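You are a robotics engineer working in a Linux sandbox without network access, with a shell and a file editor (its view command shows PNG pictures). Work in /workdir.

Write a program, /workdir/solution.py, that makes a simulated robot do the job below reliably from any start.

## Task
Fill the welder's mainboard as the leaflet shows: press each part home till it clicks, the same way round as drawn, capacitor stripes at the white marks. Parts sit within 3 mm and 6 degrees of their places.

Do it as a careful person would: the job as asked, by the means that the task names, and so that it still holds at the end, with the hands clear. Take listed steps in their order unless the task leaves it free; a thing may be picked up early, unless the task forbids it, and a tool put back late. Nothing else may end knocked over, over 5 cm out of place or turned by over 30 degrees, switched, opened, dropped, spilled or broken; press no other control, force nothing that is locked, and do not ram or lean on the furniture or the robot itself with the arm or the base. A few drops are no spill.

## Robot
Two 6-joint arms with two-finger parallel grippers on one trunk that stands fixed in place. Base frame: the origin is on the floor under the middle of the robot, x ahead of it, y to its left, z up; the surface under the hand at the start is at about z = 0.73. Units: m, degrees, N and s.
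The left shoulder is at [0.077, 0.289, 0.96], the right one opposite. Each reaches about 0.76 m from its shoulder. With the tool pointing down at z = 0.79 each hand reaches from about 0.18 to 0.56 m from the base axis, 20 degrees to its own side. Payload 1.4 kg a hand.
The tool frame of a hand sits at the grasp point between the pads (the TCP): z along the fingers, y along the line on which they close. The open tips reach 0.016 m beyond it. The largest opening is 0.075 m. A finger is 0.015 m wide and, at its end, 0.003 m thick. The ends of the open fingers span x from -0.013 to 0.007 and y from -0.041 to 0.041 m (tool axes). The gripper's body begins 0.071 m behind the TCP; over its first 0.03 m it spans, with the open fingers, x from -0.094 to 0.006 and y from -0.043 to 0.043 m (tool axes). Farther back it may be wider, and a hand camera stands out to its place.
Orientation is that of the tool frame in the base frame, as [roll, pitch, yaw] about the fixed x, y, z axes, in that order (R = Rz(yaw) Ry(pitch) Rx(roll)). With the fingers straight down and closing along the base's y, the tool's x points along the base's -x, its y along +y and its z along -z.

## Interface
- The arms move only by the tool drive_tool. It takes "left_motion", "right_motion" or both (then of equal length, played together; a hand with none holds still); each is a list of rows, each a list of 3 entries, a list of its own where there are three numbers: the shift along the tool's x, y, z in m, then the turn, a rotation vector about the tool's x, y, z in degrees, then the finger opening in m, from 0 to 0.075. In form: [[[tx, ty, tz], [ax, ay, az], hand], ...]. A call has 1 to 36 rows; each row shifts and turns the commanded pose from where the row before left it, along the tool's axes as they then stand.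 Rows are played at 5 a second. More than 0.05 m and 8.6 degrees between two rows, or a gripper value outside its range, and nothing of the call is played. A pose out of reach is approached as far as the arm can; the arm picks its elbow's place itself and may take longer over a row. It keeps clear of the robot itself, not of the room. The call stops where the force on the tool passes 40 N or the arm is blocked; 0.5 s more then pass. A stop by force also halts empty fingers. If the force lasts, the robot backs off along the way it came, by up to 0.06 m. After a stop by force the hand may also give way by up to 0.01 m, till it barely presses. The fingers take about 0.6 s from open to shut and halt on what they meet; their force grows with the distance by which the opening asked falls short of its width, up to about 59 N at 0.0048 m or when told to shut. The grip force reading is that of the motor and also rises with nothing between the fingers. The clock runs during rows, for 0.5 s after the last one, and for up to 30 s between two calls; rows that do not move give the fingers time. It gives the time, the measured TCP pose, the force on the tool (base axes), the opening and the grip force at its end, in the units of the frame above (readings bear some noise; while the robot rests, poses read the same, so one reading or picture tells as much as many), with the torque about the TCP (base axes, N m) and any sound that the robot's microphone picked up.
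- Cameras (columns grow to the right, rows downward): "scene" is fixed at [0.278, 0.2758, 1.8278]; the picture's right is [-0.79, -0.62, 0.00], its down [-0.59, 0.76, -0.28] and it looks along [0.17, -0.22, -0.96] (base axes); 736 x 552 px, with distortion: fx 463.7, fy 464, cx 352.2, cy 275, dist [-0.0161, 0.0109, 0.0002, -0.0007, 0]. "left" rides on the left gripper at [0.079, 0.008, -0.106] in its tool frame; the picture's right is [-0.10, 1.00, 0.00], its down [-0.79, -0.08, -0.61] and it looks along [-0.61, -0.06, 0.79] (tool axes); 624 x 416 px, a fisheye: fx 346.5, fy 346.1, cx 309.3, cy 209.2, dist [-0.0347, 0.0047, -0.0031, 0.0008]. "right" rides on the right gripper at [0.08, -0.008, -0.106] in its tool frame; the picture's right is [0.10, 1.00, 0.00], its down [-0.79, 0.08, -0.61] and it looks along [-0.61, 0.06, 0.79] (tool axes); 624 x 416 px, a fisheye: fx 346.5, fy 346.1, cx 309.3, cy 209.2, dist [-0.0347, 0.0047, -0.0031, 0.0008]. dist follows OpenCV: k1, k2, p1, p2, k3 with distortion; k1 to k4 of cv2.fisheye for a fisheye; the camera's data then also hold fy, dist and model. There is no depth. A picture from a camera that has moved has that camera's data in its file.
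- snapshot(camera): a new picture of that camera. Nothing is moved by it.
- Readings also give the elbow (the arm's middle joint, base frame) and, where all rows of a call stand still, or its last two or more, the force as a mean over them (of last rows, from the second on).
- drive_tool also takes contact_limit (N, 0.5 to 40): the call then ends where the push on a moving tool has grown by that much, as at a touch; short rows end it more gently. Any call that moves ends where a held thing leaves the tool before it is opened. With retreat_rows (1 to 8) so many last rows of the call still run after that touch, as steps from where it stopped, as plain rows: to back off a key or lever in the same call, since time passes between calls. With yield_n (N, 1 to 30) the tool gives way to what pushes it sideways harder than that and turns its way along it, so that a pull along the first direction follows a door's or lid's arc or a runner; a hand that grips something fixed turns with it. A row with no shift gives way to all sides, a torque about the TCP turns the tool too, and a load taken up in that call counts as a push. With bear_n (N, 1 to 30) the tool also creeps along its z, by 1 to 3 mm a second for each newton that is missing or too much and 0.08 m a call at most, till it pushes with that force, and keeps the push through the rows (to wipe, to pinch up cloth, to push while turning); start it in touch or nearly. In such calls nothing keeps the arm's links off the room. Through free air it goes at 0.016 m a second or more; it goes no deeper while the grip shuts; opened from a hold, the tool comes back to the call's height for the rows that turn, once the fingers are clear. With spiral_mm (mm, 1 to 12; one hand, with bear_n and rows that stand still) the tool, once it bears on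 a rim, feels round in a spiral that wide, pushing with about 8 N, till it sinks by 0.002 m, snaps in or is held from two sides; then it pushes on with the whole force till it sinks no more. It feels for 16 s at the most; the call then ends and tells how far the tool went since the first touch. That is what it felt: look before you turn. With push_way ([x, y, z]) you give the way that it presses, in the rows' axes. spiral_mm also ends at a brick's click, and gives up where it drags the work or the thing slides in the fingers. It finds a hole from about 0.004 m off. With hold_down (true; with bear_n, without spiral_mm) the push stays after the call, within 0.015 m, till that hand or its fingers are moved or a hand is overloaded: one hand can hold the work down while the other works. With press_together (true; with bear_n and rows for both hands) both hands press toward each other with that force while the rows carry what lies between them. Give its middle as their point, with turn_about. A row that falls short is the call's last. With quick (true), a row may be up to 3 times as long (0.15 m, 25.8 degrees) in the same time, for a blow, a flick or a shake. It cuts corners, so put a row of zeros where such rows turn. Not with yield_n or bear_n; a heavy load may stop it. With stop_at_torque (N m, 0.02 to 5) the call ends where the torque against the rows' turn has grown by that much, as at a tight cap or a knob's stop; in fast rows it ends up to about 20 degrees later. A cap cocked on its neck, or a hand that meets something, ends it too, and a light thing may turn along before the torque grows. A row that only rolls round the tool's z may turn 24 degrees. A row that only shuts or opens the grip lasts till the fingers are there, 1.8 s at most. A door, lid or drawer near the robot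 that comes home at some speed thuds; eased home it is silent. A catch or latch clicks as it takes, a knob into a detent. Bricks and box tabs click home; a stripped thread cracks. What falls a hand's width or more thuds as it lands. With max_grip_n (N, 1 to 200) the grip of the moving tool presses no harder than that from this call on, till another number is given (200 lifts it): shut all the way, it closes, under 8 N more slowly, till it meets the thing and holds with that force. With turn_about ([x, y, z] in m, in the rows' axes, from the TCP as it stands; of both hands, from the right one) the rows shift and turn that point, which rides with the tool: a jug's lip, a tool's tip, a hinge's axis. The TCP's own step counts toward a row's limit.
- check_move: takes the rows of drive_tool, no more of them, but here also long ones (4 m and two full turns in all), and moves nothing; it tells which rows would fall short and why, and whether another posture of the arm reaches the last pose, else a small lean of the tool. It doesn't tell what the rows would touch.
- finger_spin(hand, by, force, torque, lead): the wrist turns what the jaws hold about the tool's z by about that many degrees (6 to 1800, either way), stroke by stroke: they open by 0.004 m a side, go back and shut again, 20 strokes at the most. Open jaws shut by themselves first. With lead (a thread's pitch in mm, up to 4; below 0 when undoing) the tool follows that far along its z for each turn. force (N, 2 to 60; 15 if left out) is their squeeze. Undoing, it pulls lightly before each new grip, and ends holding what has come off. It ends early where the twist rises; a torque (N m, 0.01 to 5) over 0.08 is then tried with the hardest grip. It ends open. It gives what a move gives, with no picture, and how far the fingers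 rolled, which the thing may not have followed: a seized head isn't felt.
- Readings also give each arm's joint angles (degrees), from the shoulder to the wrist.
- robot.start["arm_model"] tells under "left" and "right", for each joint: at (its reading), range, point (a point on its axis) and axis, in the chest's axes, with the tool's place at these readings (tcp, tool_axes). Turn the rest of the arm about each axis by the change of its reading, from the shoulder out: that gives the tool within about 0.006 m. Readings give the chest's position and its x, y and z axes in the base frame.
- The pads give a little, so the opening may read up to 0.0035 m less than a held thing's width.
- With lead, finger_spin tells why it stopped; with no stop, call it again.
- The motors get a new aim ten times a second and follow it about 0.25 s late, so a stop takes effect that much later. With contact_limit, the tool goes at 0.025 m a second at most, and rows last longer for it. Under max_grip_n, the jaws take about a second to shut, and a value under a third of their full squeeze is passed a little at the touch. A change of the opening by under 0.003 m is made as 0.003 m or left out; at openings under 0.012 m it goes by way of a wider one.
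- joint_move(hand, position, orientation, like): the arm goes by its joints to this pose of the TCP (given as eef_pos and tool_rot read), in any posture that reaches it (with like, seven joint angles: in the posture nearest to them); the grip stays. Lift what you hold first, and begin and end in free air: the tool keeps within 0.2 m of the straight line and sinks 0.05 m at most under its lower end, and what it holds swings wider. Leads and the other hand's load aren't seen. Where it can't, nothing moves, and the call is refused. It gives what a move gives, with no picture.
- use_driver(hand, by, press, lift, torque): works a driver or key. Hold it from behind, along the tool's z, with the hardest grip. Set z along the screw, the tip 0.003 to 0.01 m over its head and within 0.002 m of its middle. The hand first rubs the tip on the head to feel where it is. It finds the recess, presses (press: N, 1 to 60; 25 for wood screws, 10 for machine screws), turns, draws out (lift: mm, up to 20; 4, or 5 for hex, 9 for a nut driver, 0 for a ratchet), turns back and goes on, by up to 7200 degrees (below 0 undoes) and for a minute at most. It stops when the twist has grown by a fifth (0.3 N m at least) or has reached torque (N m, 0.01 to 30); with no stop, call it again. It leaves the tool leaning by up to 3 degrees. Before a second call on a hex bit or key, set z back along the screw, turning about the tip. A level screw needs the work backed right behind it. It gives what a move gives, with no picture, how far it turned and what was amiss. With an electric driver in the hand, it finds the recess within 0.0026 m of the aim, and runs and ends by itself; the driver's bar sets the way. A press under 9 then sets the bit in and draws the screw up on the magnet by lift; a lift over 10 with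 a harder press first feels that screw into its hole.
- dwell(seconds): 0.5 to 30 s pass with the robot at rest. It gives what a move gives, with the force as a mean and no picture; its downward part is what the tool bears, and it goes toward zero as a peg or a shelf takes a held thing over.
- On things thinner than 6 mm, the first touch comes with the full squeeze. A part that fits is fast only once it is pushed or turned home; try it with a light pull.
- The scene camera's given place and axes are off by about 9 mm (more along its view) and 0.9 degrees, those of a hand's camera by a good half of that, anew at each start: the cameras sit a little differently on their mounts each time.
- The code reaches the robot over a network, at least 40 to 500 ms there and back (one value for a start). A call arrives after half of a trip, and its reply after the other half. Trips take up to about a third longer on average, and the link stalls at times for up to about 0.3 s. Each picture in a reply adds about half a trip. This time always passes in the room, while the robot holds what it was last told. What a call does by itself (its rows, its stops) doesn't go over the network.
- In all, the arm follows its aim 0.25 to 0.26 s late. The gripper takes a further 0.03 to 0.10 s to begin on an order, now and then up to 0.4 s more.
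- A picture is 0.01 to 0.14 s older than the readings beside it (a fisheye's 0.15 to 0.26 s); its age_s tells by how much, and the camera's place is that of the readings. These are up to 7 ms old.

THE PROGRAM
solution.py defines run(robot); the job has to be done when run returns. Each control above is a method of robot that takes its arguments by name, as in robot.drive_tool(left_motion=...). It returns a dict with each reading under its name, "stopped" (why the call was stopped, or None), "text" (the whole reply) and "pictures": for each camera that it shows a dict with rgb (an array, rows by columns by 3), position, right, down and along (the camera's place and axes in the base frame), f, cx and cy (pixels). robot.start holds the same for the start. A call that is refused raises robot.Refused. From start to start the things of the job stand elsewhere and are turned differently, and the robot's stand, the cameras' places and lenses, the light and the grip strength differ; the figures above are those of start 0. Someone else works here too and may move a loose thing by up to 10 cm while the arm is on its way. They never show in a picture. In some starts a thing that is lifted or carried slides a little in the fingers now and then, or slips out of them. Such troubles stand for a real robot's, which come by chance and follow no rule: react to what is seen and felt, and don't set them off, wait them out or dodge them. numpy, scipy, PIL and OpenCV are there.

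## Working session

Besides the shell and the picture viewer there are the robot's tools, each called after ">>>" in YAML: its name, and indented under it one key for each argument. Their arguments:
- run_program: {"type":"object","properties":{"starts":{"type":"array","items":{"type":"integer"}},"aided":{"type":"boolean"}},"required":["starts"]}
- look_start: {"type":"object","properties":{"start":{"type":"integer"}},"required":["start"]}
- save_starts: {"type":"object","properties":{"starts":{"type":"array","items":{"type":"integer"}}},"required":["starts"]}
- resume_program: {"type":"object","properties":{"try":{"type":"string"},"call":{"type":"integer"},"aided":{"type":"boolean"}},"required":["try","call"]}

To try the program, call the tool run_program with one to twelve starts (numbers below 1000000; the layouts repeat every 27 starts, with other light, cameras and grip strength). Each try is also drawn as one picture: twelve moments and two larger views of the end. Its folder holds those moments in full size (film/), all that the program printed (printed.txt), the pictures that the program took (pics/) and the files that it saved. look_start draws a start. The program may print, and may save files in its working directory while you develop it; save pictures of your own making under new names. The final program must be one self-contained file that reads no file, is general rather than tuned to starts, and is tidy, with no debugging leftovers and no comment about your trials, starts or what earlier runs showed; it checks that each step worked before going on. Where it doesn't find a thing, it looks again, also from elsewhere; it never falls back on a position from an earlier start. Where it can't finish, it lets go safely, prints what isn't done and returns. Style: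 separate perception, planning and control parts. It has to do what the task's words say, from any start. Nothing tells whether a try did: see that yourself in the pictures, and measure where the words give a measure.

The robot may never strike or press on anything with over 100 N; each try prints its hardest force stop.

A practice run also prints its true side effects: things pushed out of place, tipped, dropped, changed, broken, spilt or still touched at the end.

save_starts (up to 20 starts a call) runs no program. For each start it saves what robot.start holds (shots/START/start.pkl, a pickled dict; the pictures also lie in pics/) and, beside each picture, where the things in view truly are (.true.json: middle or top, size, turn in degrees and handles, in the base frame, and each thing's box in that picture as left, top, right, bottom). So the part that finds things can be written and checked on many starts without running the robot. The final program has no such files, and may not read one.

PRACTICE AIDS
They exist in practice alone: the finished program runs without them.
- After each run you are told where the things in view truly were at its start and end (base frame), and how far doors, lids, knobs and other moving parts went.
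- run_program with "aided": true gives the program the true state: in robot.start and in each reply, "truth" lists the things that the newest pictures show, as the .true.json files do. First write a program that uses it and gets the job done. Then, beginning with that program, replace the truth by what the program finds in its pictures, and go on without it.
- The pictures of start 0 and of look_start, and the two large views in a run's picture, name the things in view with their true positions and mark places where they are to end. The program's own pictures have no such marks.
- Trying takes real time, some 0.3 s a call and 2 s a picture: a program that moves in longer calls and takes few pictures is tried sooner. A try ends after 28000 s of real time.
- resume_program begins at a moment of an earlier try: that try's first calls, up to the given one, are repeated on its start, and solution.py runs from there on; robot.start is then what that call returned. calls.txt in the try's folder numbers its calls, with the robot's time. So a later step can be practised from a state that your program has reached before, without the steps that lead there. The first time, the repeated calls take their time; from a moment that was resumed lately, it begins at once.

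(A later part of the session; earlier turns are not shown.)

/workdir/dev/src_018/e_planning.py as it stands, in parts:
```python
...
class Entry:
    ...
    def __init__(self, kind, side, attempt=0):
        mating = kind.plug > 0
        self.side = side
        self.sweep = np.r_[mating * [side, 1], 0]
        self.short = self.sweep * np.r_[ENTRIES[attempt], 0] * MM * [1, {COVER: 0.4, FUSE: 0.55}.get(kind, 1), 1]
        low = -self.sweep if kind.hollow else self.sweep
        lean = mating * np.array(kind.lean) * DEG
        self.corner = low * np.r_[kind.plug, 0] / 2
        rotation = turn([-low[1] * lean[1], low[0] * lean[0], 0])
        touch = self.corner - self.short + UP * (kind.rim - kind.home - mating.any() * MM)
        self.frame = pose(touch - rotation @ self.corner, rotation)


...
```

```bash
cd /workdir/dev; cat src/f_control.py
```

```text
# ----------------------------------------------------------------- Control

STIFFNESS = np.array([80.0, 80, 80, 10, 10, 10])
# How far a command must lead its link to drag it backward and forward.
FRICTION = np.radians([[-0.58, -2.25, -0.9, -1.3, -1.22, -0.94], [0.56, 1.75, 0.8, 1.15, 1.17, 0.94]])
# Play between motor and link, and the lead at which it is taken up.
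PLAY = np.radians([[0.19, 0.08, 0, 0, 0.12, 0.09], [0.15, 1.6, 1, 1, 1, 0.85]])
# How far a joint strays from where a short move should leave it.
SCATTER = np.radians([0.1, 0.08, 0.2, 0.08, 0.07, 0.1])
SMALLEST_MOVE = np.radians([0.04, 0.04, 0.08, 0.06, 0.06, 0.1])


class Halted(Exception):
    """The robot has cut a move short."""


class Arm:
    """One arm, moved joint by joint with its friction made up for."""

    def __init__(self, robot, hand, calibration):
        self.robot, self.hand, self.calibration = robot, hand, calibration
        self.chain = calibration.chains[hand]
        self.friction = FRICTION.copy()
        self.jaw = WIDEST
        self.correction = np.eye(4)
        self.push = np.zeros(3)
        self.sounds = []
        self.command = self.chain.read(robot.start, hand)
        self.aim = self.chain.forward(self.command)
        self.in_step = False
        self.take(robot.start)

    def take(self, reply):
        self.reply = reply  #dev
        self.sense(self.chain.read(reply, self.hand))
        self.opening = reply[self.hand + "_opening"]
        self.sounds += re.findall(r"\b(snap|pop)", reply.get("text", "").partition("heard:")[2])
        if "heard:" in reply.get("text", ""):  #dev
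            say("heard", reply["text"].partition("heard:")[2].split("\n")[0])  #dev

    def sense(self, joints):
        self.joints = joints
        self.links = joints - PLAY[0] * np.clip((self.command - joints) / PLAY[1], -1, 1)

    def tool(self, links=None):
        return self.correction @ self.calibration.tool(self.hand, self.links if links is None else links)[0]

    def jacobian(self, links, point):
        """How a point that rides with the tool moves and turns, in the base axes."""
        frame, jacobian = self.calibration.tool(self.hand, links)
        return adjoint(pose(-frame[:3, :3] @ point)) @ jacobian

    def reach(self, goal, links=None):
        return self.calibration.reach(self.hand, inverse(self.correction) @ goal,
                                      self.links if links is None else links)

    def jump(self, joints):
        """Let the arm find its own way to these joints; the command is then known exactly."""
        frame = self.chain.forward(joints)
        position = frame[:3, 3].round(4)
        angles = Rotation.from_matrix(frame[:3, :3]).as_euler("xyz", degrees=True).round(1)
        like = np.insert(np.degrees(joints), 2, 0)
        try:
            self.robot.joint_move(hand=self.hand, position=position.tolist(), orientation=angles.tolist(),
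                                  like=like.round(1).tolist())
        except self.robot.Refused:
            return
        self.aim = pose(position, Rotation.from_euler("xyz", angles, degrees=True).as_matrix())
        self.command, self.in_step = joints, True
        self.take(self.robot.dwell(seconds=0.6))

    def regain_step(self):
        """In free air: after a stop, make the robot's command the one that is assumed here."""
        if not self.in_step:
            self.jump(self.links + self.friction.mean(axis=0))

    def rows_to(self, command):
        """Rows that take the commanded pose to these joints, rounded as the robot rounds them."""
        goal, rows = self.chain.forward(command), []
        step = step_between(self.aim, goal)
        count = int(max(np.linalg.norm(step[:3]) / 0.047, np.linalg.norm(step[3:]) / (8 * DEG))) + 1
        for left in range(count, 0, -1):
            step = step_between(self.aim, goal) / left
            shift, angles = step[:3].round(4), np.degrees(step[3:]).round(2)
            self.aim = self.aim @ pose(shift, turn(np.radians(angles)))
            rows.append([shift.tolist(), angles.tolist(), round(float(self.jaw), 4)])
        self.command = command
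        return rows

    def play(self, commands):
        """Send joint commands, five a second."""
        low, high = self.chain.limits
        commands = np.clip(commands, np.where(np.arange(6) == ELBOW, 0.5 * ELBOW_MIN, low), high)
        rows = [entry for command in commands for entry in self.rows_to(command)]
        for first in range(0, len(rows), 36):
            reply = self.robot.drive_tool(**{self.hand + "_motion": rows[first:first + 36]})
            self.take(reply)
            if reply["stopped"] or "out of reach" in reply["text"]:
                say("!!", reply["stopped"], re.findall("out of reach.*", reply["text"]))  #dev
                self.aim, self.command, self.push = read_pose(reply, self.hand), self.joints, np.zeros(3)
                self.in_step = False
                if not reply["stopped"]:
                    self.regain_step()
                raise Halted

    def lead(self, sides):
        return np.where(sides > 0, self.friction[1], self.friction[0])

    def slack(self, share=0.6):
        """A command under which no joint slips."""
        middle = self.friction.mean(axis=0)
        return self.links + middle + share * (np.clip(self.command - self.links, *self.friction) - middle)

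    def follow(self, path, least=SMALLEST_MOVE, learn=True):
        """Take the links along a path of joint angles; a joint doesn't turn back for less than the least move."""
        commands, resting = [], self.slack()
        held, sides, run = self.links, np.zeros(6), np.zeros(6)
        for links in path:
            move = links - held
            moving = (np.abs(move) > least) | (move * sides > 0)
            turning = moving & (move * sides <= 0)
            sides = np.where(moving, np.sign(move), sides)
            if turning.any() and not commands:
                commands.append(np.where(turning, held + 0.85 * self.lead(sides), resting))
            run = np.where(turning, 0, run) + moving * np.abs(move)
            held = np.where(moving, links, held)
            commands.append(np.where(sides == 0, resting, held + self.lead(sides)))
        self.push = np.zeros(3)
        fast = np.abs(np.diff([self.links, *path], axis=0)).max() > 4 * DEG
        self.play(commands + commands[-1:] * (3 if fast else 1))
        if learn and np.abs(held - self.links).max() > 1.5 * DEG:
            say("out of step", ((held - self.links) / DEG).round(1))  #dev
            self.in_step = False
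        if learn and self.in_step:
            miss = np.clip(held - self.links, -0.6 * DEG, 0.6 * DEG) * (run > 0.5 * DEG)
            self.friction += 0.4 * miss * [sides < 0, sides > 0]
            self.friction = np.clip(self.friction, FRICTION - 0.9 * DEG, FRICTION + 0.9 * DEG)

    def line(self, links, goal, shares):
        """The joints at these shares of the straight way to a goal."""
        start, path = self.tool(links), []
        for share in shares:
            links = self.reach(blend(start, goal, share), links)[0]
            path.append(links)
        return path

    def glide(self, *legs):
        """Move the tool in straight lines; a leg is a goal pose and a step length."""
        path = [self.links]
        for goal, pace in legs:
            step = step_between(self.tool(path[-1]), goal)
            count = int(max(np.linalg.norm(step[:3]), 0.3 * np.linalg.norm(step[3:])) / pace) + 2
            shares = np.arange(1, count + 1) / count
            path += self.line(path[-1], goal, 0.4 * shares + 0.3 * (1 - np.cos(np.pi * shares)))
        self.follow(path[1:], 2 * SMALLEST_MOVE)

    def creep(self, goal):
        """Go slowly toward a pose that the tool may not get to."""
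        rows = int(np.linalg.norm(goal[:3, 3] - self.tool()[:3, 3]) / (2.5 * MM)) + 2
        self.follow(self.line(self.links, goal, np.arange(1, rows + 1) / rows), learn=False)

    def landing(self, links, grip, goal):
        """How a held part would miss its goal if the shoulder lowered it, and how the joints change that."""
        jacobian = self.jacobian(links, grip[:3, 3])
        onto_level = np.eye(6)
        onto_level[:2, 2] = -jacobian[:2, SHOULDER] / jacobian[2, SHOULDER]
        return onto_level @ pose_error(self.tool(links) @ grip, goal), onto_level @ jacobian

    def nudge(self, grip, goal, height, leeway):
        """Bring a held part closer to this height over its goal with the fewest joints; False if it is there."""
        error, jacobian = self.landing(self.links, grip, goal)
        error[2] += height
        return self.correct(error, jacobian, leeway)

    def steer(self, goal, leeway):
        return self.correct(pose_error(self.tool(), goal), self.jacobian(self.links, np.zeros(3)), leeway)

    def correct(self, error, jacobian, leeway):
        error, jacobian = error / leeway, jacobian / leeway[:, None]
        if np.abs(error).max() < 1:
            return False
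        options = []
        for count in range(1, 7):
            for chosen in map(list, itertools.combinations(range(6), count)):
                move = np.zeros(6)
                move[chosen] = np.linalg.lstsq(jacobian[:, chosen], error, rcond=None)[0]
                risk = ((jacobian[:, chosen] * SCATTER[chosen]) ** 2).sum()
                options.append((((jacobian @ move - error) ** 2).sum() + risk, move))
        move = min(options, key=lambda option: option[0])[1]
        self.follow([self.links + move * share for share in (0.5, 1)])
        return True

    def lower(self, point, depth):
        """Lower a point that rides with the tool, by the shoulder alone."""
        move = np.eye(6)[SHOULDER] * -depth / self.jacobian(self.links, point)[2, SHOULDER]
        self.follow([self.links + move * share for share in np.linspace(0, 1, 6)[1:]], learn=False)

    def bear(self, point, force, way, goal=None, rows=5):
        """Press with a point that rides with the tool, ready to give this way, while the tool goes to a goal."""
        shares = np.linspace(0, 1, rows + 1)
        path = [self.links] * len(shares) if goal is None else self.line(self.links, goal, shares)
        jacobians = [self.jacobian(links, point) for links in path]
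        giving = np.linalg.solve(jacobians[-1], np.r_[way / np.linalg.norm(way) * MM, 0, 0, 0]) / (0.05 * DEG)
        middle, band = self.friction.mean(axis=0), np.ptp(self.friction, axis=0) / 2
        ready = band * np.clip(giving + (path[-1] - self.links) / (0.3 * DEG), -1, 1)
        commands = [links + middle + ready + jacobian[:3].T @ push / STIFFNESS
                    for links, jacobian, push in zip(path, jacobians, np.linspace(self.push, force, len(shares)))]
        self.push = force
        self.play([commands[0] - 0.15 * ready] + commands[1:] + commands[-1:])

    def relax(self):
        """Slowly take all push off the tool."""
        rows = 2 + int(np.linalg.norm(self.push) / 4)
        self.push = np.zeros(3)
        self.play(np.linspace(self.command, self.links + self.friction.mean(axis=0), rows + 1)[1:])

    def set_jaw(self, opening):
        self.jaw = min(opening, WIDEST)
        self.play([self.slack(0.85)] * 2)


class Eye:
    """A hand's camera."""

    def __init__(self, robot, arm):
        self.robot, self.arm, self.gripper = robot, arm, Gripper(arm.hand)
        data = robot.start["pictures"][arm.hand]
        self.lens = Lens(data)
        self.mount = self.nominal = inverse(read_camera(data)) @ arm.chain.forward(arm.joints)
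        self.mount_prior = carried(spread((2.8, 2.8, 5.5), 0.4), self.mount)
        self.settle_mount(self.view(data))

    def view(self, data):
        return View(self.lens, data["rgb"], self.arm.tool(), self.mount, self.gripper.pieces(self.arm.opening))

    def look(self):
        """A new view; the camera's data tell where the arm has crept to since its last reading."""
        arm = self.arm
        data = self.robot.snapshot(camera=arm.hand)["pictures"][arm.hand]
        arm.sense(arm.chain.reach(read_camera(data) @ self.nominal, arm.joints)[0])
        return self.view(data)

    def settle_mount(self, view):
        fit = view.find_mount(self.mount, self.mount_prior)
        if fit.likeness > 0.55:
            self.mount, self.mount_prior = fit.frame, self.mount_prior + 0.1 * fit.information
        return fit
```

```bash
cd /workdir/dev; sed -i 's/{COVER: 0.4, FUSE: 0.55}/{COVER: 0.6, FUSE: 0.55}/' src/e_planning.py; cat final.sh mk.sh dv.py; ./mk.sh dv.py
```

```text
#!/bin/bash
cd /workdir/dev; cat src/*.py | grep -v '#dev$' > ../solution.py; python3 -m py_compile ../solution.py
#!/bin/bash
# usage: mk.sh [extra files]  -> dev build of solution.py
cd /workdir/dev; cat src/*.py "$@" log.py > ../solution.py; python3 -m py_compile ../solution.py


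_fill = Job.fill
def _limited(self, place):
    if _N[0] > 1250:
        return False
    return _fill(self, place)
Job.fill = _limited
ROUNDS = 9
```

>>> run_program:
  starts: [54,55,56,57,58,60,40,43,44,32,35,39]
  aided: true

```text
start 54: the program ran to its end; ended at 1329 s after 751 calls; force stops 1, the hardest at 40 N; side effects: none; picture: runs/019_start54/film.png
truly, at the start (base frame, m): bus capacitor middle [0.546, 0.264, 0.755], turned -77.0 degrees; bus capacitor middle [0.67, 0.212, 0.755], turned -53.0 degrees; bus capacitor middle [0.564, 0.36, 0.755], turned -100.0 degrees; bus capacitor middle [0.558, 0.471, 0.755], turned -115.0 degrees; auxiliary transformer middle [0.532, -0.234, 0.751], turned -78.0 degrees; mains choke middle [0.661, -0.194, 0.753], turned -91.0 degrees; plug-in relay middle [0.398, 0.205, 0.747], turned -120.0 degrees; plug-in relay middle [0.368, 0.284, 0.747], turned -96.0 degrees; diode bridge middle [0.462, 0.386, 0.739], turned -110.0 degrees; clip-on heat sink middle [0.402, -0.161, 0.748], turned -86.0 degrees; clip-on heat sink middle [0.418, -0.315, 0.748], turned -100.0 degrees; gate driver card middle [0.368, -0.359, 0.752], turned -54.0 degrees; gate driver card middle [0.579, -0.382, 0.752], turned -83.0 degrees; board fuse middle [0.465, 0.319, 0.735], turned -112.0 degrees; board fuse middle [0.44, 0.242, 0.735], turned -84.0 degrees; fuse cover middle [0.422, 0.464, 0.742], turned -81.0 degrees
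truly, at the end (base frame, m): bus capacitor middle [0.594, 0.002, 0.785], turned -91.0 degrees; bus capacitor middle [0.594, 0.158, 0.785], turned -90.0 degrees; bus capacitor middle [0.594, 0.054, 0.785], turned -90.0 degrees; bus capacitor middle [0.594, 0.106, 0.785], turned -90.0 degrees; auxiliary transformer middle [0.594, -0.058, 0.783], turned -91.0 degrees; mains choke middle [0.594, -0.118, 0.784], turned -92.0 degrees; plug-in relay middle [0.532, 0.16, 0.778], turned -90.0 degrees; plug-in relay middle [0.532, 0.112, 0.778], turned -90.0 degrees; diode bridge middle [0.532, 0.06, 0.771], turned -90.0 degrees; clip-on heat sink middle [0.532, -0.04, 0.778], turned -90.0 degrees; clip-on heat sink middle [0.532, 0.008, 0.778], turned -89.0 degrees; gate driver card middle [0.504, -0.106, 0.783], turned -91.0 degrees; gate driver card middle [0.544, -0.106, 0.783], turned -91.0 degrees; board fuse middle [0.482, 0.151, 0.771], turned -90.0 degrees; board fuse middle [0.455, 0.151, 0.772], turned -90.0 degrees; fuse cover middle [0.468, 0.15, 0.772], turned -90.0 degrees
All parts are seated.
cpu 135 F1:1 F2:2

start 55: the program ran to its end; ended at 1410 s after 712 calls; force stops 0; side effects: none; picture: runs/019_start55/film.png
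truly, at the start (base frame, m): bus capacitor middle [0.567, 0.251, 0.755], turned -78.0 degrees; bus capacitor middle [0.592, 0.368, 0.755], turned -116.0 degrees; bus capacitor middle [0.591, 0.429, 0.755], turned -94.0 degrees; bus capacitor middle [0.6, 0.511, 0.755], turned -74.0 degrees; auxiliary transformer middle [0.613, -0.206, 0.751], turned -70.0 degrees; mains choke middle [0.566, -0.284, 0.753], turned -61.0 degrees; plug-in relay middle [0.395, 0.207, 0.747], turned -82.0 degrees; plug-in relay middle [0.505, 0.258, 0.747], turned -73.0 degrees; diode bridge middle [0.33, 0.337, 0.739], turned -120.0 degrees; clip-on heat sink middle [0.4, -0.131, 0.748], turned -97.0 degrees; clip-on heat sink middle [0.533, -0.189, 0.748], turned -105.0 degrees; gate driver card middle [0.489, -0.276, 0.752], turned -78.0 degrees; gate driver card middle [0.563, -0.395, 0.752], turned -124.0 degrees; board fuse middle [0.504, 0.323, 0.735], turned -85.0 degrees; board fuse middle [0.472, 0.381, 0.735], turned -108.0 degrees; fuse cover middle [0.482, 0.506, 0.742], turned -77.0 degrees
truly, at the end (base frame, m): bus capacitor middle [0.594, 0.002, 0.785], turned -90.0 degrees; bus capacitor middle [0.595, 0.106, 0.785], turned -88.0 degrees; bus capacitor middle [0.595, 0.054, 0.785], turned -90.0 degrees; bus capacitor middle [0.595, 0.158, 0.785], turned -89.0 degrees; auxiliary transformer middle [0.594, -0.058, 0.783], turned -90.0 degrees; mains choke middle [0.594, -0.118, 0.784], turned -91.0 degrees; plug-in relay middle [0.532, 0.112, 0.778], turned -90.0 degrees; plug-in relay middle [0.532, 0.16, 0.778], turned -90.0 degrees; diode bridge middle [0.532, 0.06, 0.771], turned -90.0 degrees; clip-on heat sink middle [0.532, -0.04, 0.778], turned -90.0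 degrees; clip-on heat sink middle [0.532, 0.008, 0.778], turned -90.0 degrees; gate driver card middle [0.504, -0.106, 0.783], turned -91.0 degrees; gate driver card middle [0.544, -0.106, 0.783], turned -91.0 degrees; board fuse middle [0.455, 0.151, 0.771], turned -90.0 degrees; board fuse middle [0.482, 0.151, 0.771], turned -90.0 degrees; fuse cover middle [0.468, 0.15, 0.772], turned -90.0 degrees
All parts are seated.
cpu 186 C5:1 L1:put:back

start 56: the program ran to its end; ended at 1271 s after 694 calls; force stops 0; side effects: none; picture: runs/019_start56/film.png
truly, at the start (base frame, m): bus capacitor middle [0.629, 0.289, 0.755], turned -72.0 degrees; bus capacitor middle [0.541, 0.323, 0.755], turned -106.0 degrees; bus capacitor middle [0.604, 0.411, 0.755], turned -69.0 degrees; bus capacitor middle [0.484, 0.394, 0.755], turned -74.0 degrees; auxiliary transformer middle [0.612, -0.194, 0.751], turned -90.0 degrees; mains choke middle [0.634, -0.33, 0.753], turned -116.0 degrees; plug-in relay middle [0.408, 0.16, 0.747], turned -83.0 degrees; plug-in relay middle [0.601, 0.229, 0.747], turned -82.0 degrees; diode bridge middle [0.331, 0.31, 0.739], turned -56.0 degrees; clip-on heat sink middle [0.393, -0.128, 0.748], turned -97.0 degrees; clip-on heat sink middle [0.485, -0.218, 0.748], turned -94.0 degrees; gate driver card middle [0.489, -0.326, 0.752], turned -72.0 degrees; gate driver card middle [0.482, -0.412, 0.752], turned -124.0 degrees; board fuse middle [0.297, 0.155, 0.735], turned -65.0 degrees; board fuse middle [0.339, 0.24, 0.735], turned -128.0 degrees; fuse cover middle [0.375, 0.489, 0.742], turned -104.0 degrees
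truly, at the end (base frame, m): bus capacitor middle [0.594, 0.106, 0.785], turned -90.0 degrees; bus capacitor middle [0.594, 0.054, 0.785], turned -89.0 degrees; bus capacitor middle [0.594, 0.158, 0.785], turned -89.0 degrees; bus capacitor middle [0.594, 0.002, 0.785], turned -89.0 degrees; auxiliary transformer middle [0.594, -0.058, 0.783], turned -90.0 degrees; mains choke middle [0.594, -0.118, 0.784], turned -92.0 degrees; plug-in relay middle [0.532, 0.16, 0.778], turned -90.0 degrees; plug-in relay middle [0.532, 0.112, 0.778], turned -90.0 degrees; diode bridge middle [0.532, 0.06, 0.771], turned -90.0 degrees; clip-on heat sink middle [0.532, 0.008, 0.778], turned -89.0 degrees; clip-on heat sink middle [0.532, -0.04, 0.778], turned -89.0 degrees; gate driver card middle [0.504, -0.106, 0.783], turned -91.0 degrees; gate driver card middle [0.544, -0.106, 0.783], turned -91.0 degrees; board fuse middle [0.455, 0.151, 0.771], turned -90.0 degrees; board fuse middle [0.482, 0.151, 0.771], turned -90.0 degrees; fuse cover middle [0.468, 0.15, 0.772], turned -90.0 degrees
All parts are seated.
cpu 165 F1:F2:1

start 57: the program ran to its end; ended at 2416 s after 1237 calls; force stops 1, the hardest at 40 N; side effects: none; picture: runs/019_start57/film.png
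truly, at the start (base frame, m): bus capacitor middle [0.602, 0.265, 0.755], turned -125.0 degrees; bus capacitor middle [0.618, 0.353, 0.755], turned -55.0 degrees; bus capacitor middle [0.52, 0.38, 0.755], turned -73.0 degrees; bus capacitor middle [0.624, 0.474, 0.755], turned -106.0 degrees; auxiliary transformer middle [0.591, -0.248, 0.751], turned -112.0 degrees; mains choke middle [0.659, -0.327, 0.753], turned -88.0 degrees; plug-in relay middle [0.474, 0.259, 0.747], turned -62.0 degrees; plug-in relay middle [0.477, 0.323, 0.747], turned -83.0 degrees; diode bridge middle [0.31, 0.384, 0.739], turned -112.0 degrees; clip-on heat sink middle [0.381, -0.224, 0.748], turned -64.0 degrees; clip-on heat sink middle [0.433, -0.271, 0.748], turned -68.0 degrees; gate driver card middle [0.528, -0.266, 0.752], turned -111.0 degrees; gate driver card middle [0.571, -0.369, 0.752], turned -89.0 degrees; board fuse middle [0.52, 0.279, 0.735], turned -67.0 degrees; board fuse middle [0.402, 0.356, 0.735], turned -67.0 degrees; fuse cover middle [0.519, 0.449, 0.742], turned -87.0 degrees
truly, at the end (base frame, m): bus capacitor middle [0.594, 0.054, 0.785], turned -91.0 degrees; bus capacitor middle [0.594, 0.106, 0.785], turned -91.0 degrees; bus capacitor middle [0.594, 0.002, 0.785], turned -91.0 degrees; bus capacitor middle [0.595, 0.158, 0.785], turned -91.0 degrees; auxiliary transformer middle [0.594, -0.058, 0.783], turned -91.0 degrees; mains choke middle [0.594, -0.118, 0.784], turned -91.0 degrees; plug-in relay middle [0.532, 0.16, 0.778], turned -90.0 degrees; plug-in relay middle [0.532, 0.112, 0.778], turned -90.0 degrees; diode bridge middle [0.532, 0.06, 0.771], turned -90.0 degrees; clip-on heat sink middle [0.532, -0.04, 0.778], turned -89.0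 degrees; clip-on heat sink middle [0.532, 0.008, 0.778], turned -89.0 degrees; gate driver card middle [0.504, -0.106, 0.783], turned -90.0 degrees; gate driver card middle [0.544, -0.106, 0.783], turned -91.0 degrees; board fuse middle [0.455, 0.151, 0.772], turned -90.0 degrees; board fuse middle [0.482, 0.151, 0.771], turned -90.0 degrees; fuse cover middle [0.515, 0.586, 0.742], turned 161.0 degrees
Not seated: F1 F2
cpu 299 F1:F2:put:back F1:F2:put:back F1:F2:put:back F1:F2:put:back F1:F2:put:back F1:F2:put:back F1:F2:put:back F1:F2:put:back F1:F2:put:back

start 58: the program ran to its end; ended at 1141 s after 642 calls; force stops 0; side effects: none; picture: runs/019_start58/film.png
truly, at the start (base frame, m): bus capacitor middle [0.573, 0.232, 0.755], turned -79.0 degrees; bus capacitor middle [0.654, 0.267, 0.755], turned -65.0 degrees; bus capacitor middle [0.541, 0.399, 0.755], turned -92.0 degrees; bus capacitor middle [0.601, 0.404, 0.755], turned -126.0 degrees; auxiliary transformer middle [0.6, -0.22, 0.751], turned -96.0 degrees; mains choke middle [0.543, -0.311, 0.753], turned -101.0 degrees; plug-in relay middle [0.4, 0.192, 0.747], turned -94.0 degrees; plug-in relay middle [0.572, 0.334, 0.747], turned -76.0 degrees; diode bridge middle [0.424, 0.385, 0.739], turned -96.0 degrees; clip-on heat sink middle [0.438, -0.255, 0.748], turned -110.0 degrees; clip-on heat sink middle [0.493, -0.324, 0.748], turned -92.0 degrees; gate driver card middle [0.448, -0.316, 0.752], turned -68.0 degrees; gate driver card middle [0.526, -0.418, 0.752], turned -66.0 degrees; board fuse middle [0.313, 0.178, 0.735], turned -111.0 degrees; board fuse middle [0.377, 0.262, 0.735], turned -92.0 degrees; fuse cover middle [0.481, 0.496, 0.742], turned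 -105.0 degrees
truly, at the end (base frame, m): bus capacitor middle [0.594, 0.054, 0.785], turned -91.0 degrees; bus capacitor middle [0.595, 0.158, 0.785], turned -90.0 degrees; bus capacitor middle [0.594, 0.002, 0.785], turned -91.0 degrees; bus capacitor middle [0.594, 0.106, 0.785], turned -90.0 degrees; auxiliary transformer middle [0.594, -0.058, 0.783], turned -91.0 degrees; mains choke middle [0.594, -0.118, 0.784], turned -92.0 degrees; plug-in relay middle [0.532, 0.16, 0.778], turned -92.0 degrees; plug-in relay middle [0.532, 0.112, 0.778], turned -90.0 degrees; diode bridge middle [0.532, 0.06, 0.771], turned -90.0 degrees; clip-on heat sink middle [0.532, 0.008, 0.778], turned -92.0 degrees; clip-on heat sink middle [0.532, -0.04, 0.778], turned -90.0 degrees; gate driver card middle [0.504, -0.106, 0.783], turned -91.0 degrees; gate driver card middle [0.544, -0.106, 0.783], turned -91.0 degrees; board fuse middle [0.455, 0.151, 0.771], turned -90.0 degrees; board fuse middle [0.482, 0.151, 0.771], turned -90.0 degrees; fuse cover middle [0.468, 0.15, 0.772], turned -90.0 degrees
All parts are seated.
cpu 135 Q1:1

start 60: the program ran to its end; ended at 1060 s after 622 calls; force stops 0; side effects: none; picture: runs/019_start60/film.png
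truly, at the start (base frame, m): bus capacitor middle [0.606, 0.257, 0.755], turned -110.0 degrees; bus capacitor middle [0.56, 0.353, 0.755], turned -73.0 degrees; bus capacitor middle [0.502, 0.405, 0.755], turned -87.0 degrees; bus capacitor middle [0.584, 0.498, 0.755], turned -80.0 degrees; auxiliary transformer middle [0.541, -0.247, 0.751], turned -100.0 degrees; mains choke middle [0.603, -0.23, 0.753], turned -113.0 degrees; plug-in relay middle [0.503, 0.227, 0.747], turned -90.0 degrees; plug-in relay middle [0.478, 0.287, 0.747], turned -117.0 degrees; diode bridge middle [0.542, 0.286, 0.739], turned -122.0 degrees; clip-on heat sink middle [0.42, -0.25, 0.748], turned -83.0 degrees; clip-on heat sink middle [0.595, -0.31, 0.748], turned -100.0 degrees; gate driver card middle [0.465, -0.292, 0.752], turned -71.0 degrees; gate driver card middle [0.467, -0.365, 0.752], turned -113.0 degrees; board fuse middle [0.346, 0.152, 0.735], turned -54.0 degrees; board fuse middle [0.413, 0.344, 0.735], turned -102.0 degrees; fuse cover middle [0.378, 0.479, 0.742], turned -114.0 degrees
truly, at the end (base frame, m): bus capacitor middle [0.594, 0.054, 0.785], turned -90.0 degrees; bus capacitor middle [0.594, 0.002, 0.785], turned -91.0 degrees; bus capacitor middle [0.595, 0.106, 0.785], turned -89.0 degrees; bus capacitor middle [0.594, 0.158, 0.785], turned -90.0 degrees; auxiliary transformer middle [0.594, -0.058, 0.783], turned -91.0 degrees; mains choke middle [0.594, -0.118, 0.784], turned -92.0 degrees; plug-in relay middle [0.532, 0.16, 0.778], turned -90.0 degrees; plug-in relay middle [0.532, 0.112, 0.778], turned -90.0 degrees; diode bridge middle [0.532, 0.06, 0.771], turned -90.0 degrees; clip-on heat sink middle [0.532, 0.008, 0.778], turned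 -90.0 degrees; clip-on heat sink middle [0.532, -0.04, 0.778], turned -90.0 degrees; gate driver card middle [0.544, -0.106, 0.783], turned -91.0 degrees; gate driver card middle [0.504, -0.106, 0.783], turned -90.0 degrees; board fuse middle [0.455, 0.151, 0.771], turned -90.0 degrees; board fuse middle [0.482, 0.15, 0.771], turned -90.0 degrees; fuse cover middle [0.468, 0.15, 0.772], turned -90.0 degrees
All parts are seated.
cpu 121

start 40: the program ran to its end; ended at 1296 s after 615 calls; force stops 0; side effects: none; picture: runs/019_start40/film.png
truly, at the start (base frame, m): bus capacitor middle [0.561, 0.251, 0.755], turned -84.0 degrees; bus capacitor middle [0.57, 0.341, 0.755], turned -86.0 degrees; bus capacitor middle [0.503, 0.382, 0.755], turned -94.0 degrees; bus capacitor middle [0.538, 0.451, 0.755], turned -119.0 degrees; auxiliary transformer middle [0.62, -0.211, 0.751], turned -73.0 degrees; mains choke middle [0.537, -0.251, 0.753], turned -58.0 degrees; plug-in relay middle [0.485, 0.267, 0.747], turned -111.0 degrees; plug-in relay middle [0.465, 0.33, 0.747], turned -77.0 degrees; diode bridge middle [0.428, 0.409, 0.739], turned -104.0 degrees; clip-on heat sink middle [0.44, -0.216, 0.748], turned -84.0 degrees; clip-on heat sink middle [0.39, -0.291, 0.748], turned -103.0 degrees; gate driver card middle [0.463, -0.365, 0.752], turned -103.0 degrees; gate driver card middle [0.67, -0.338, 0.752], turned -53.0 degrees; board fuse middle [0.293, 0.136, 0.735], turned -69.0 degrees; board fuse middle [0.401, 0.303, 0.735], turned -96.0 degrees; fuse cover middle [0.372, 0.482, 0.742], turned -103.0 degrees
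truly, at the end (base frame, m): bus capacitor middle [0.595, 0.106, 0.785], turned -90.0 degrees; bus capacitor middle [0.595, 0.054, 0.785], turned -90.0 degrees; bus capacitor middle [0.594, 0.002, 0.785], turned -91.0 degrees; bus capacitor middle [0.594, 0.158, 0.785], turned -90.0 degrees; auxiliary transformer middle [0.594, -0.058, 0.783], turned -91.0 degrees; mains choke middle [0.594, -0.118, 0.784], turned -91.0 degrees; plug-in relay middle [0.532, 0.112, 0.778], turned -90.0 degrees; plug-in relay middle [0.532, 0.16, 0.778], turned -90.0 degrees; diode bridge middle [0.532, 0.06, 0.771], turned -90.0 degrees; clip-on heat sink middle [0.532, 0.008, 0.778], turned -90.0 degrees; clip-on heat sink middle [0.532, -0.04, 0.778], turned -90.0 degrees; gate driver card middle [0.544, -0.106, 0.783], turned -91.0 degrees; gate driver card middle [0.504, -0.106, 0.783], turned -91.0 degrees; board fuse middle [0.455, 0.151, 0.771], turned -90.0 degrees; board fuse middle [0.482, 0.151, 0.771], turned -90.0 degrees; fuse cover middle [0.468, 0.15, 0.772], turned -90.0 degrees
All parts are seated.
cpu 136

start 43: the program ran to its end; ended at 1225 s after 660 calls; force stops 0; side effects: none; picture: runs/019_start43/film.png
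truly, at the start (base frame, m): bus capacitor middle [0.569, 0.256, 0.755], turned -97.0 degrees; bus capacitor middle [0.599, 0.337, 0.755], turned -77.0 degrees; bus capacitor middle [0.521, 0.394, 0.755], turned -87.0 degrees; bus capacitor middle [0.544, 0.452, 0.755], turned -114.0 degrees; auxiliary transformer middle [0.57, -0.238, 0.751], turned -68.0 degrees; mains choke middle [0.568, -0.309, 0.753], turned -73.0 degrees; plug-in relay middle [0.471, 0.235, 0.747], turned -99.0 degrees; plug-in relay middle [0.36, 0.274, 0.747], turned -56.0 degrees; diode bridge middle [0.394, 0.395, 0.739], turned -99.0 degrees; clip-on heat sink middle [0.404, -0.095, 0.748], turned -77.0 degrees; clip-on heat sink middle [0.432, -0.317, 0.748], turned -60.0 degrees; gate driver card middle [0.472, -0.357, 0.752], turned -87.0 degrees; gate driver card middle [0.519, -0.375, 0.752], turned -96.0 degrees; board fuse middle [0.399, 0.185, 0.735], turned -86.0 degrees; board fuse middle [0.475, 0.33, 0.735], turned -66.0 degrees; fuse cover middle [0.401, 0.507, 0.742], turned -56.0 degrees
truly, at the end (base frame, m): bus capacitor middle [0.594, 0.054, 0.785], turned -92.0 degrees; bus capacitor middle [0.595, 0.106, 0.785], turned -90.0 degrees; bus capacitor middle [0.594, 0.002, 0.785], turned -92.0 degrees; bus capacitor middle [0.594, 0.158, 0.785], turned -89.0 degrees; auxiliary transformer middle [0.594, -0.058, 0.783], turned -90.0 degrees; mains choke middle [0.594, -0.118, 0.784], turned -92.0 degrees; plug-in relay middle [0.532, 0.16, 0.778], turned -90.0 degrees; plug-in relay middle [0.532, 0.112, 0.778], turned -89.0 degrees; diode bridge middle [0.532, 0.06, 0.771], turned -90.0 degrees; clip-on heat sink middle [0.532, -0.04, 0.778], turned -89.0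 degrees; clip-on heat sink middle [0.532, 0.008, 0.778], turned -89.0 degrees; gate driver card middle [0.544, -0.106, 0.783], turned -91.0 degrees; gate driver card middle [0.504, -0.106, 0.783], turned -91.0 degrees; board fuse middle [0.455, 0.151, 0.771], turned -90.0 degrees; board fuse middle [0.482, 0.151, 0.771], turned -90.0 degrees; fuse cover middle [0.468, 0.15, 0.772], turned -90.0 degrees
All parts are seated.
cpu 172

start 44: the program ran to its end; ended at 1170 s after 685 calls; force stops 0; side effects: none; picture: runs/019_start44/film.png
truly, at the start (base frame, m): bus capacitor middle [0.659, 0.25, 0.755], turned -99.0 degrees; bus capacitor middle [0.545, 0.328, 0.755], turned -64.0 degrees; bus capacitor middle [0.55, 0.395, 0.755], turned -118.0 degrees; bus capacitor middle [0.543, 0.478, 0.755], turned -107.0 degrees; auxiliary transformer middle [0.553, -0.236, 0.751], turned -92.0 degrees; mains choke middle [0.638, -0.295, 0.753], turned -124.0 degrees; plug-in relay middle [0.493, 0.244, 0.747], turned -109.0 degrees; plug-in relay middle [0.567, 0.253, 0.747], turned -116.0 degrees; diode bridge middle [0.312, 0.377, 0.739], turned -91.0 degrees; clip-on heat sink middle [0.451, -0.227, 0.748], turned -67.0 degrees; clip-on heat sink middle [0.506, -0.304, 0.748], turned -117.0 degrees; gate driver card middle [0.401, -0.292, 0.752], turned -77.0 degrees; gate driver card middle [0.571, -0.416, 0.752], turned -84.0 degrees; board fuse middle [0.356, 0.194, 0.735], turned -69.0 degrees; board fuse middle [0.498, 0.312, 0.735], turned -88.0 degrees; fuse cover middle [0.403, 0.396, 0.742], turned -80.0 degrees
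truly, at the end (base frame, m): bus capacitor middle [0.594, 0.054, 0.785], turned -90.0 degrees; bus capacitor middle [0.595, 0.158, 0.785], turned -89.0 degrees; bus capacitor middle [0.594, 0.002, 0.785], turned -91.0 degrees; bus capacitor middle [0.594, 0.106, 0.785], turned -90.0 degrees; auxiliary transformer middle [0.594, -0.058, 0.783], turned -91.0 degrees; mains choke middle [0.594, -0.118, 0.784], turned -91.0 degrees; plug-in relay middle [0.532, 0.16, 0.778], turned -90.0 degrees; plug-in relay middle [0.532, 0.112, 0.778], turned -88.0 degrees; diode bridge middle [0.532, 0.06, 0.771], turned -90.0 degrees; clip-on heat sink middle [0.532, 0.008, 0.778], turned -89.0 degrees; clip-on heat sink middle [0.532, -0.04, 0.778], turned -90.0 degrees; gate driver card middle [0.504, -0.106, 0.783], turned -91.0 degrees; gate driver card middle [0.544, -0.106, 0.783], turned -91.0 degrees; board fuse middle [0.482, 0.151, 0.772], turned -90.0 degrees; board fuse middle [0.455, 0.151, 0.771], turned -90.0 degrees; fuse cover middle [0.468, 0.15, 0.772], turned -90.0 degrees
All parts are seated.
cpu 138 F2:1

start 32: the program ran to its end; ended at 1158 s after 637 calls; force stops 0; side effects: none; picture: runs/019_start32/film.png
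truly, at the start (base frame, m): bus capacitor middle [0.579, 0.24, 0.755], turned -72.0 degrees; bus capacitor middle [0.586, 0.305, 0.755], turned -123.0 degrees; bus capacitor middle [0.547, 0.367, 0.755], turned -81.0 degrees; bus capacitor middle [0.563, 0.509, 0.755], turned -124.0 degrees; auxiliary transformer middle [0.65, -0.253, 0.751], turned -128.0 degrees; mains choke middle [0.578, -0.295, 0.753], turned -70.0 degrees; plug-in relay middle [0.504, 0.272, 0.747], turned -91.0 degrees; plug-in relay middle [0.47, 0.324, 0.747], turned -93.0 degrees; diode bridge middle [0.481, 0.398, 0.739], turned -114.0 degrees; clip-on heat sink middle [0.578, -0.202, 0.748], turned -128.0 degrees; clip-on heat sink middle [0.526, -0.295, 0.748], turned -97.0 degrees; gate driver card middle [0.464, -0.338, 0.752], turned -86.0 degrees; gate driver card middle [0.538, -0.433, 0.752], turned -89.0 degrees; board fuse middle [0.38, 0.273, 0.735], turned -129.0 degrees; board fuse middle [0.34, 0.335, 0.735], turned -99.0 degrees; fuse cover middle [0.385, 0.415, 0.742], turned -78.0 degrees
truly, at the end (base frame, m): bus capacitor middle [0.594, 0.158, 0.785], turned -90.0 degrees; bus capacitor middle [0.594, 0.054, 0.785], turned -90.0 degrees; bus capacitor middle [0.594, 0.002, 0.785], turned -90.0 degrees; bus capacitor middle [0.594, 0.106, 0.785], turned -90.0 degrees; auxiliary transformer middle [0.594, -0.058, 0.783], turned -91.0 degrees; mains choke middle [0.594, -0.118, 0.784], turned -91.0 degrees; plug-in relay middle [0.532, 0.16, 0.778], turned -90.0 degrees; plug-in relay middle [0.532, 0.112, 0.778], turned -90.0 degrees; diode bridge middle [0.532, 0.06, 0.771], turned -90.0 degrees; clip-on heat sink middle [0.532, -0.04, 0.778], turned -89.0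 degrees; clip-on heat sink middle [0.532, 0.008, 0.778], turned -91.0 degrees; gate driver card middle [0.504, -0.106, 0.783], turned -90.0 degrees; gate driver card middle [0.544, -0.106, 0.783], turned -90.0 degrees; board fuse middle [0.482, 0.151, 0.771], turned -90.0 degrees; board fuse middle [0.455, 0.151, 0.771], turned -90.0 degrees; fuse cover middle [0.468, 0.15, 0.772], turned -90.0 degrees
All parts are seated.
cpu 117

start 35: the program ran to its end; ended at 1548 s after 748 calls; force stops 0; side effects: none; picture: runs/019_start35/film.png
truly, at the start (base frame, m): bus capacitor middle [0.556, 0.268, 0.755], turned -99.0 degrees; bus capacitor middle [0.668, 0.341, 0.755], turned -76.0 degrees; bus capacitor middle [0.545, 0.328, 0.755], turned -99.0 degrees; bus capacitor middle [0.62, 0.484, 0.755], turned -103.0 degrees; auxiliary transformer middle [0.57, -0.227, 0.751], turned -53.0 degrees; mains choke middle [0.608, -0.291, 0.753], turned -113.0 degrees; plug-in relay middle [0.503, 0.264, 0.747], turned -114.0 degrees; plug-in relay middle [0.595, 0.334, 0.747], turned -79.0 degrees; diode bridge middle [0.363, 0.263, 0.739], turned -50.0 degrees; clip-on heat sink middle [0.392, -0.202, 0.748], turned -88.0 degrees; clip-on heat sink middle [0.434, -0.314, 0.748], turned -96.0 degrees; gate driver card middle [0.35, -0.391, 0.752], turned -81.0 degrees; gate driver card middle [0.486, -0.265, 0.752], turned -116.0 degrees; board fuse middle [0.384, 0.204, 0.735], turned -100.0 degrees; board fuse middle [0.487, 0.337, 0.735], turned -68.0 degrees; fuse cover middle [0.538, 0.444, 0.742], turned -96.0 degrees
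truly, at the end (base frame, m): bus capacitor middle [0.594, 0.106, 0.785], turned -90.0 degrees; bus capacitor middle [0.594, 0.158, 0.785], turned -90.0 degrees; bus capacitor middle [0.594, 0.054, 0.785], turned -90.0 degrees; bus capacitor middle [0.594, 0.002, 0.785], turned -90.0 degrees; auxiliary transformer middle [0.594, -0.058, 0.783], turned -91.0 degrees; mains choke middle [0.594, -0.118, 0.784], turned -91.0 degrees; plug-in relay middle [0.532, 0.112, 0.778], turned -90.0 degrees; plug-in relay middle [0.532, 0.16, 0.778], turned -90.0 degrees; diode bridge middle [0.532, 0.06, 0.771], turned -90.0 degrees; clip-on heat sink middle [0.532, -0.04, 0.778], turned -90.0 degrees; clip-on heat sink middle [0.532, 0.008, 0.778], turned -90.0 degrees; gate driver card middle [0.504, -0.106, 0.783], turned -91.0 degrees; gate driver card middle [0.544, -0.106, 0.783], turned -91.0 degrees; board fuse middle [0.482, 0.15, 0.771], turned -90.0 degrees; board fuse middle [0.455, 0.151, 0.772], turned -90.0 degrees; fuse cover middle [0.468, 0.15, 0.772], turned -90.0 degrees
All parts are seated.
cpu 147 F1:2 F2:1 K1:put:back

start 39: the program ran to its end; ended at 1092 s after 629 calls; force stops 0; side effects: none; picture: runs/019_start39/film.png
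truly, at the start (base frame, m): bus capacitor middle [0.595, 0.271, 0.755], turned -63.0 degrees; bus capacitor middle [0.588, 0.362, 0.755], turned -93.0 degrees; bus capacitor middle [0.593, 0.425, 0.755], turned -61.0 degrees; bus capacitor middle [0.55, 0.491, 0.755], turned -75.0 degrees; auxiliary transformer middle [0.631, -0.199, 0.751], turned -104.0 degrees; mains choke middle [0.562, -0.255, 0.753], turned -82.0 degrees; plug-in relay middle [0.531, 0.231, 0.747], turned -86.0 degrees; plug-in relay middle [0.48, 0.345, 0.747], turned -82.0 degrees; diode bridge middle [0.338, 0.281, 0.739], turned -99.0 degrees; clip-on heat sink middle [0.448, -0.222, 0.748], turned -57.0 degrees; clip-on heat sink middle [0.614, -0.275, 0.748], turned -58.0 degrees; gate driver card middle [0.506, -0.331, 0.752], turned -94.0 degrees; gate driver card middle [0.545, -0.428, 0.752], turned -117.0 degrees; board fuse middle [0.314, 0.139, 0.735], turned -106.0 degrees; board fuse middle [0.444, 0.376, 0.735], turned -88.0 degrees; fuse cover middle [0.342, 0.399, 0.742], turned -96.0 degrees
truly, at the end (base frame, m): bus capacitor middle [0.595, 0.054, 0.785], turned -89.0 degrees; bus capacitor middle [0.594, 0.003, 0.786], turned -91.0 degrees; bus capacitor middle [0.595, 0.106, 0.785], turned -89.0 degrees; bus capacitor middle [0.594, 0.158, 0.785], turned -90.0 degrees; auxiliary transformer middle [0.594, -0.058, 0.783], turned -91.0 degrees; mains choke middle [0.594, -0.118, 0.784], turned -92.0 degrees; plug-in relay middle [0.532, 0.16, 0.778], turned -90.0 degrees; plug-in relay middle [0.532, 0.112, 0.778], turned -89.0 degrees; diode bridge middle [0.532, 0.06, 0.771], turned -90.0 degrees; clip-on heat sink middle [0.532, 0.008, 0.778], turned -89.0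 degrees; clip-on heat sink middle [0.532, -0.04, 0.778], turned -90.0 degrees; gate driver card middle [0.504, -0.106, 0.783], turned -91.0 degrees; gate driver card middle [0.544, -0.106, 0.783], turned -91.0 degrees; board fuse middle [0.482, 0.149, 0.772], turned -90.0 degrees; board fuse middle [0.455, 0.151, 0.771], turned -90.0 degrees; fuse cover middle [0.468, 0.15, 0.772], turned -90.0 degrees
All parts are seated.
cpu 126
```

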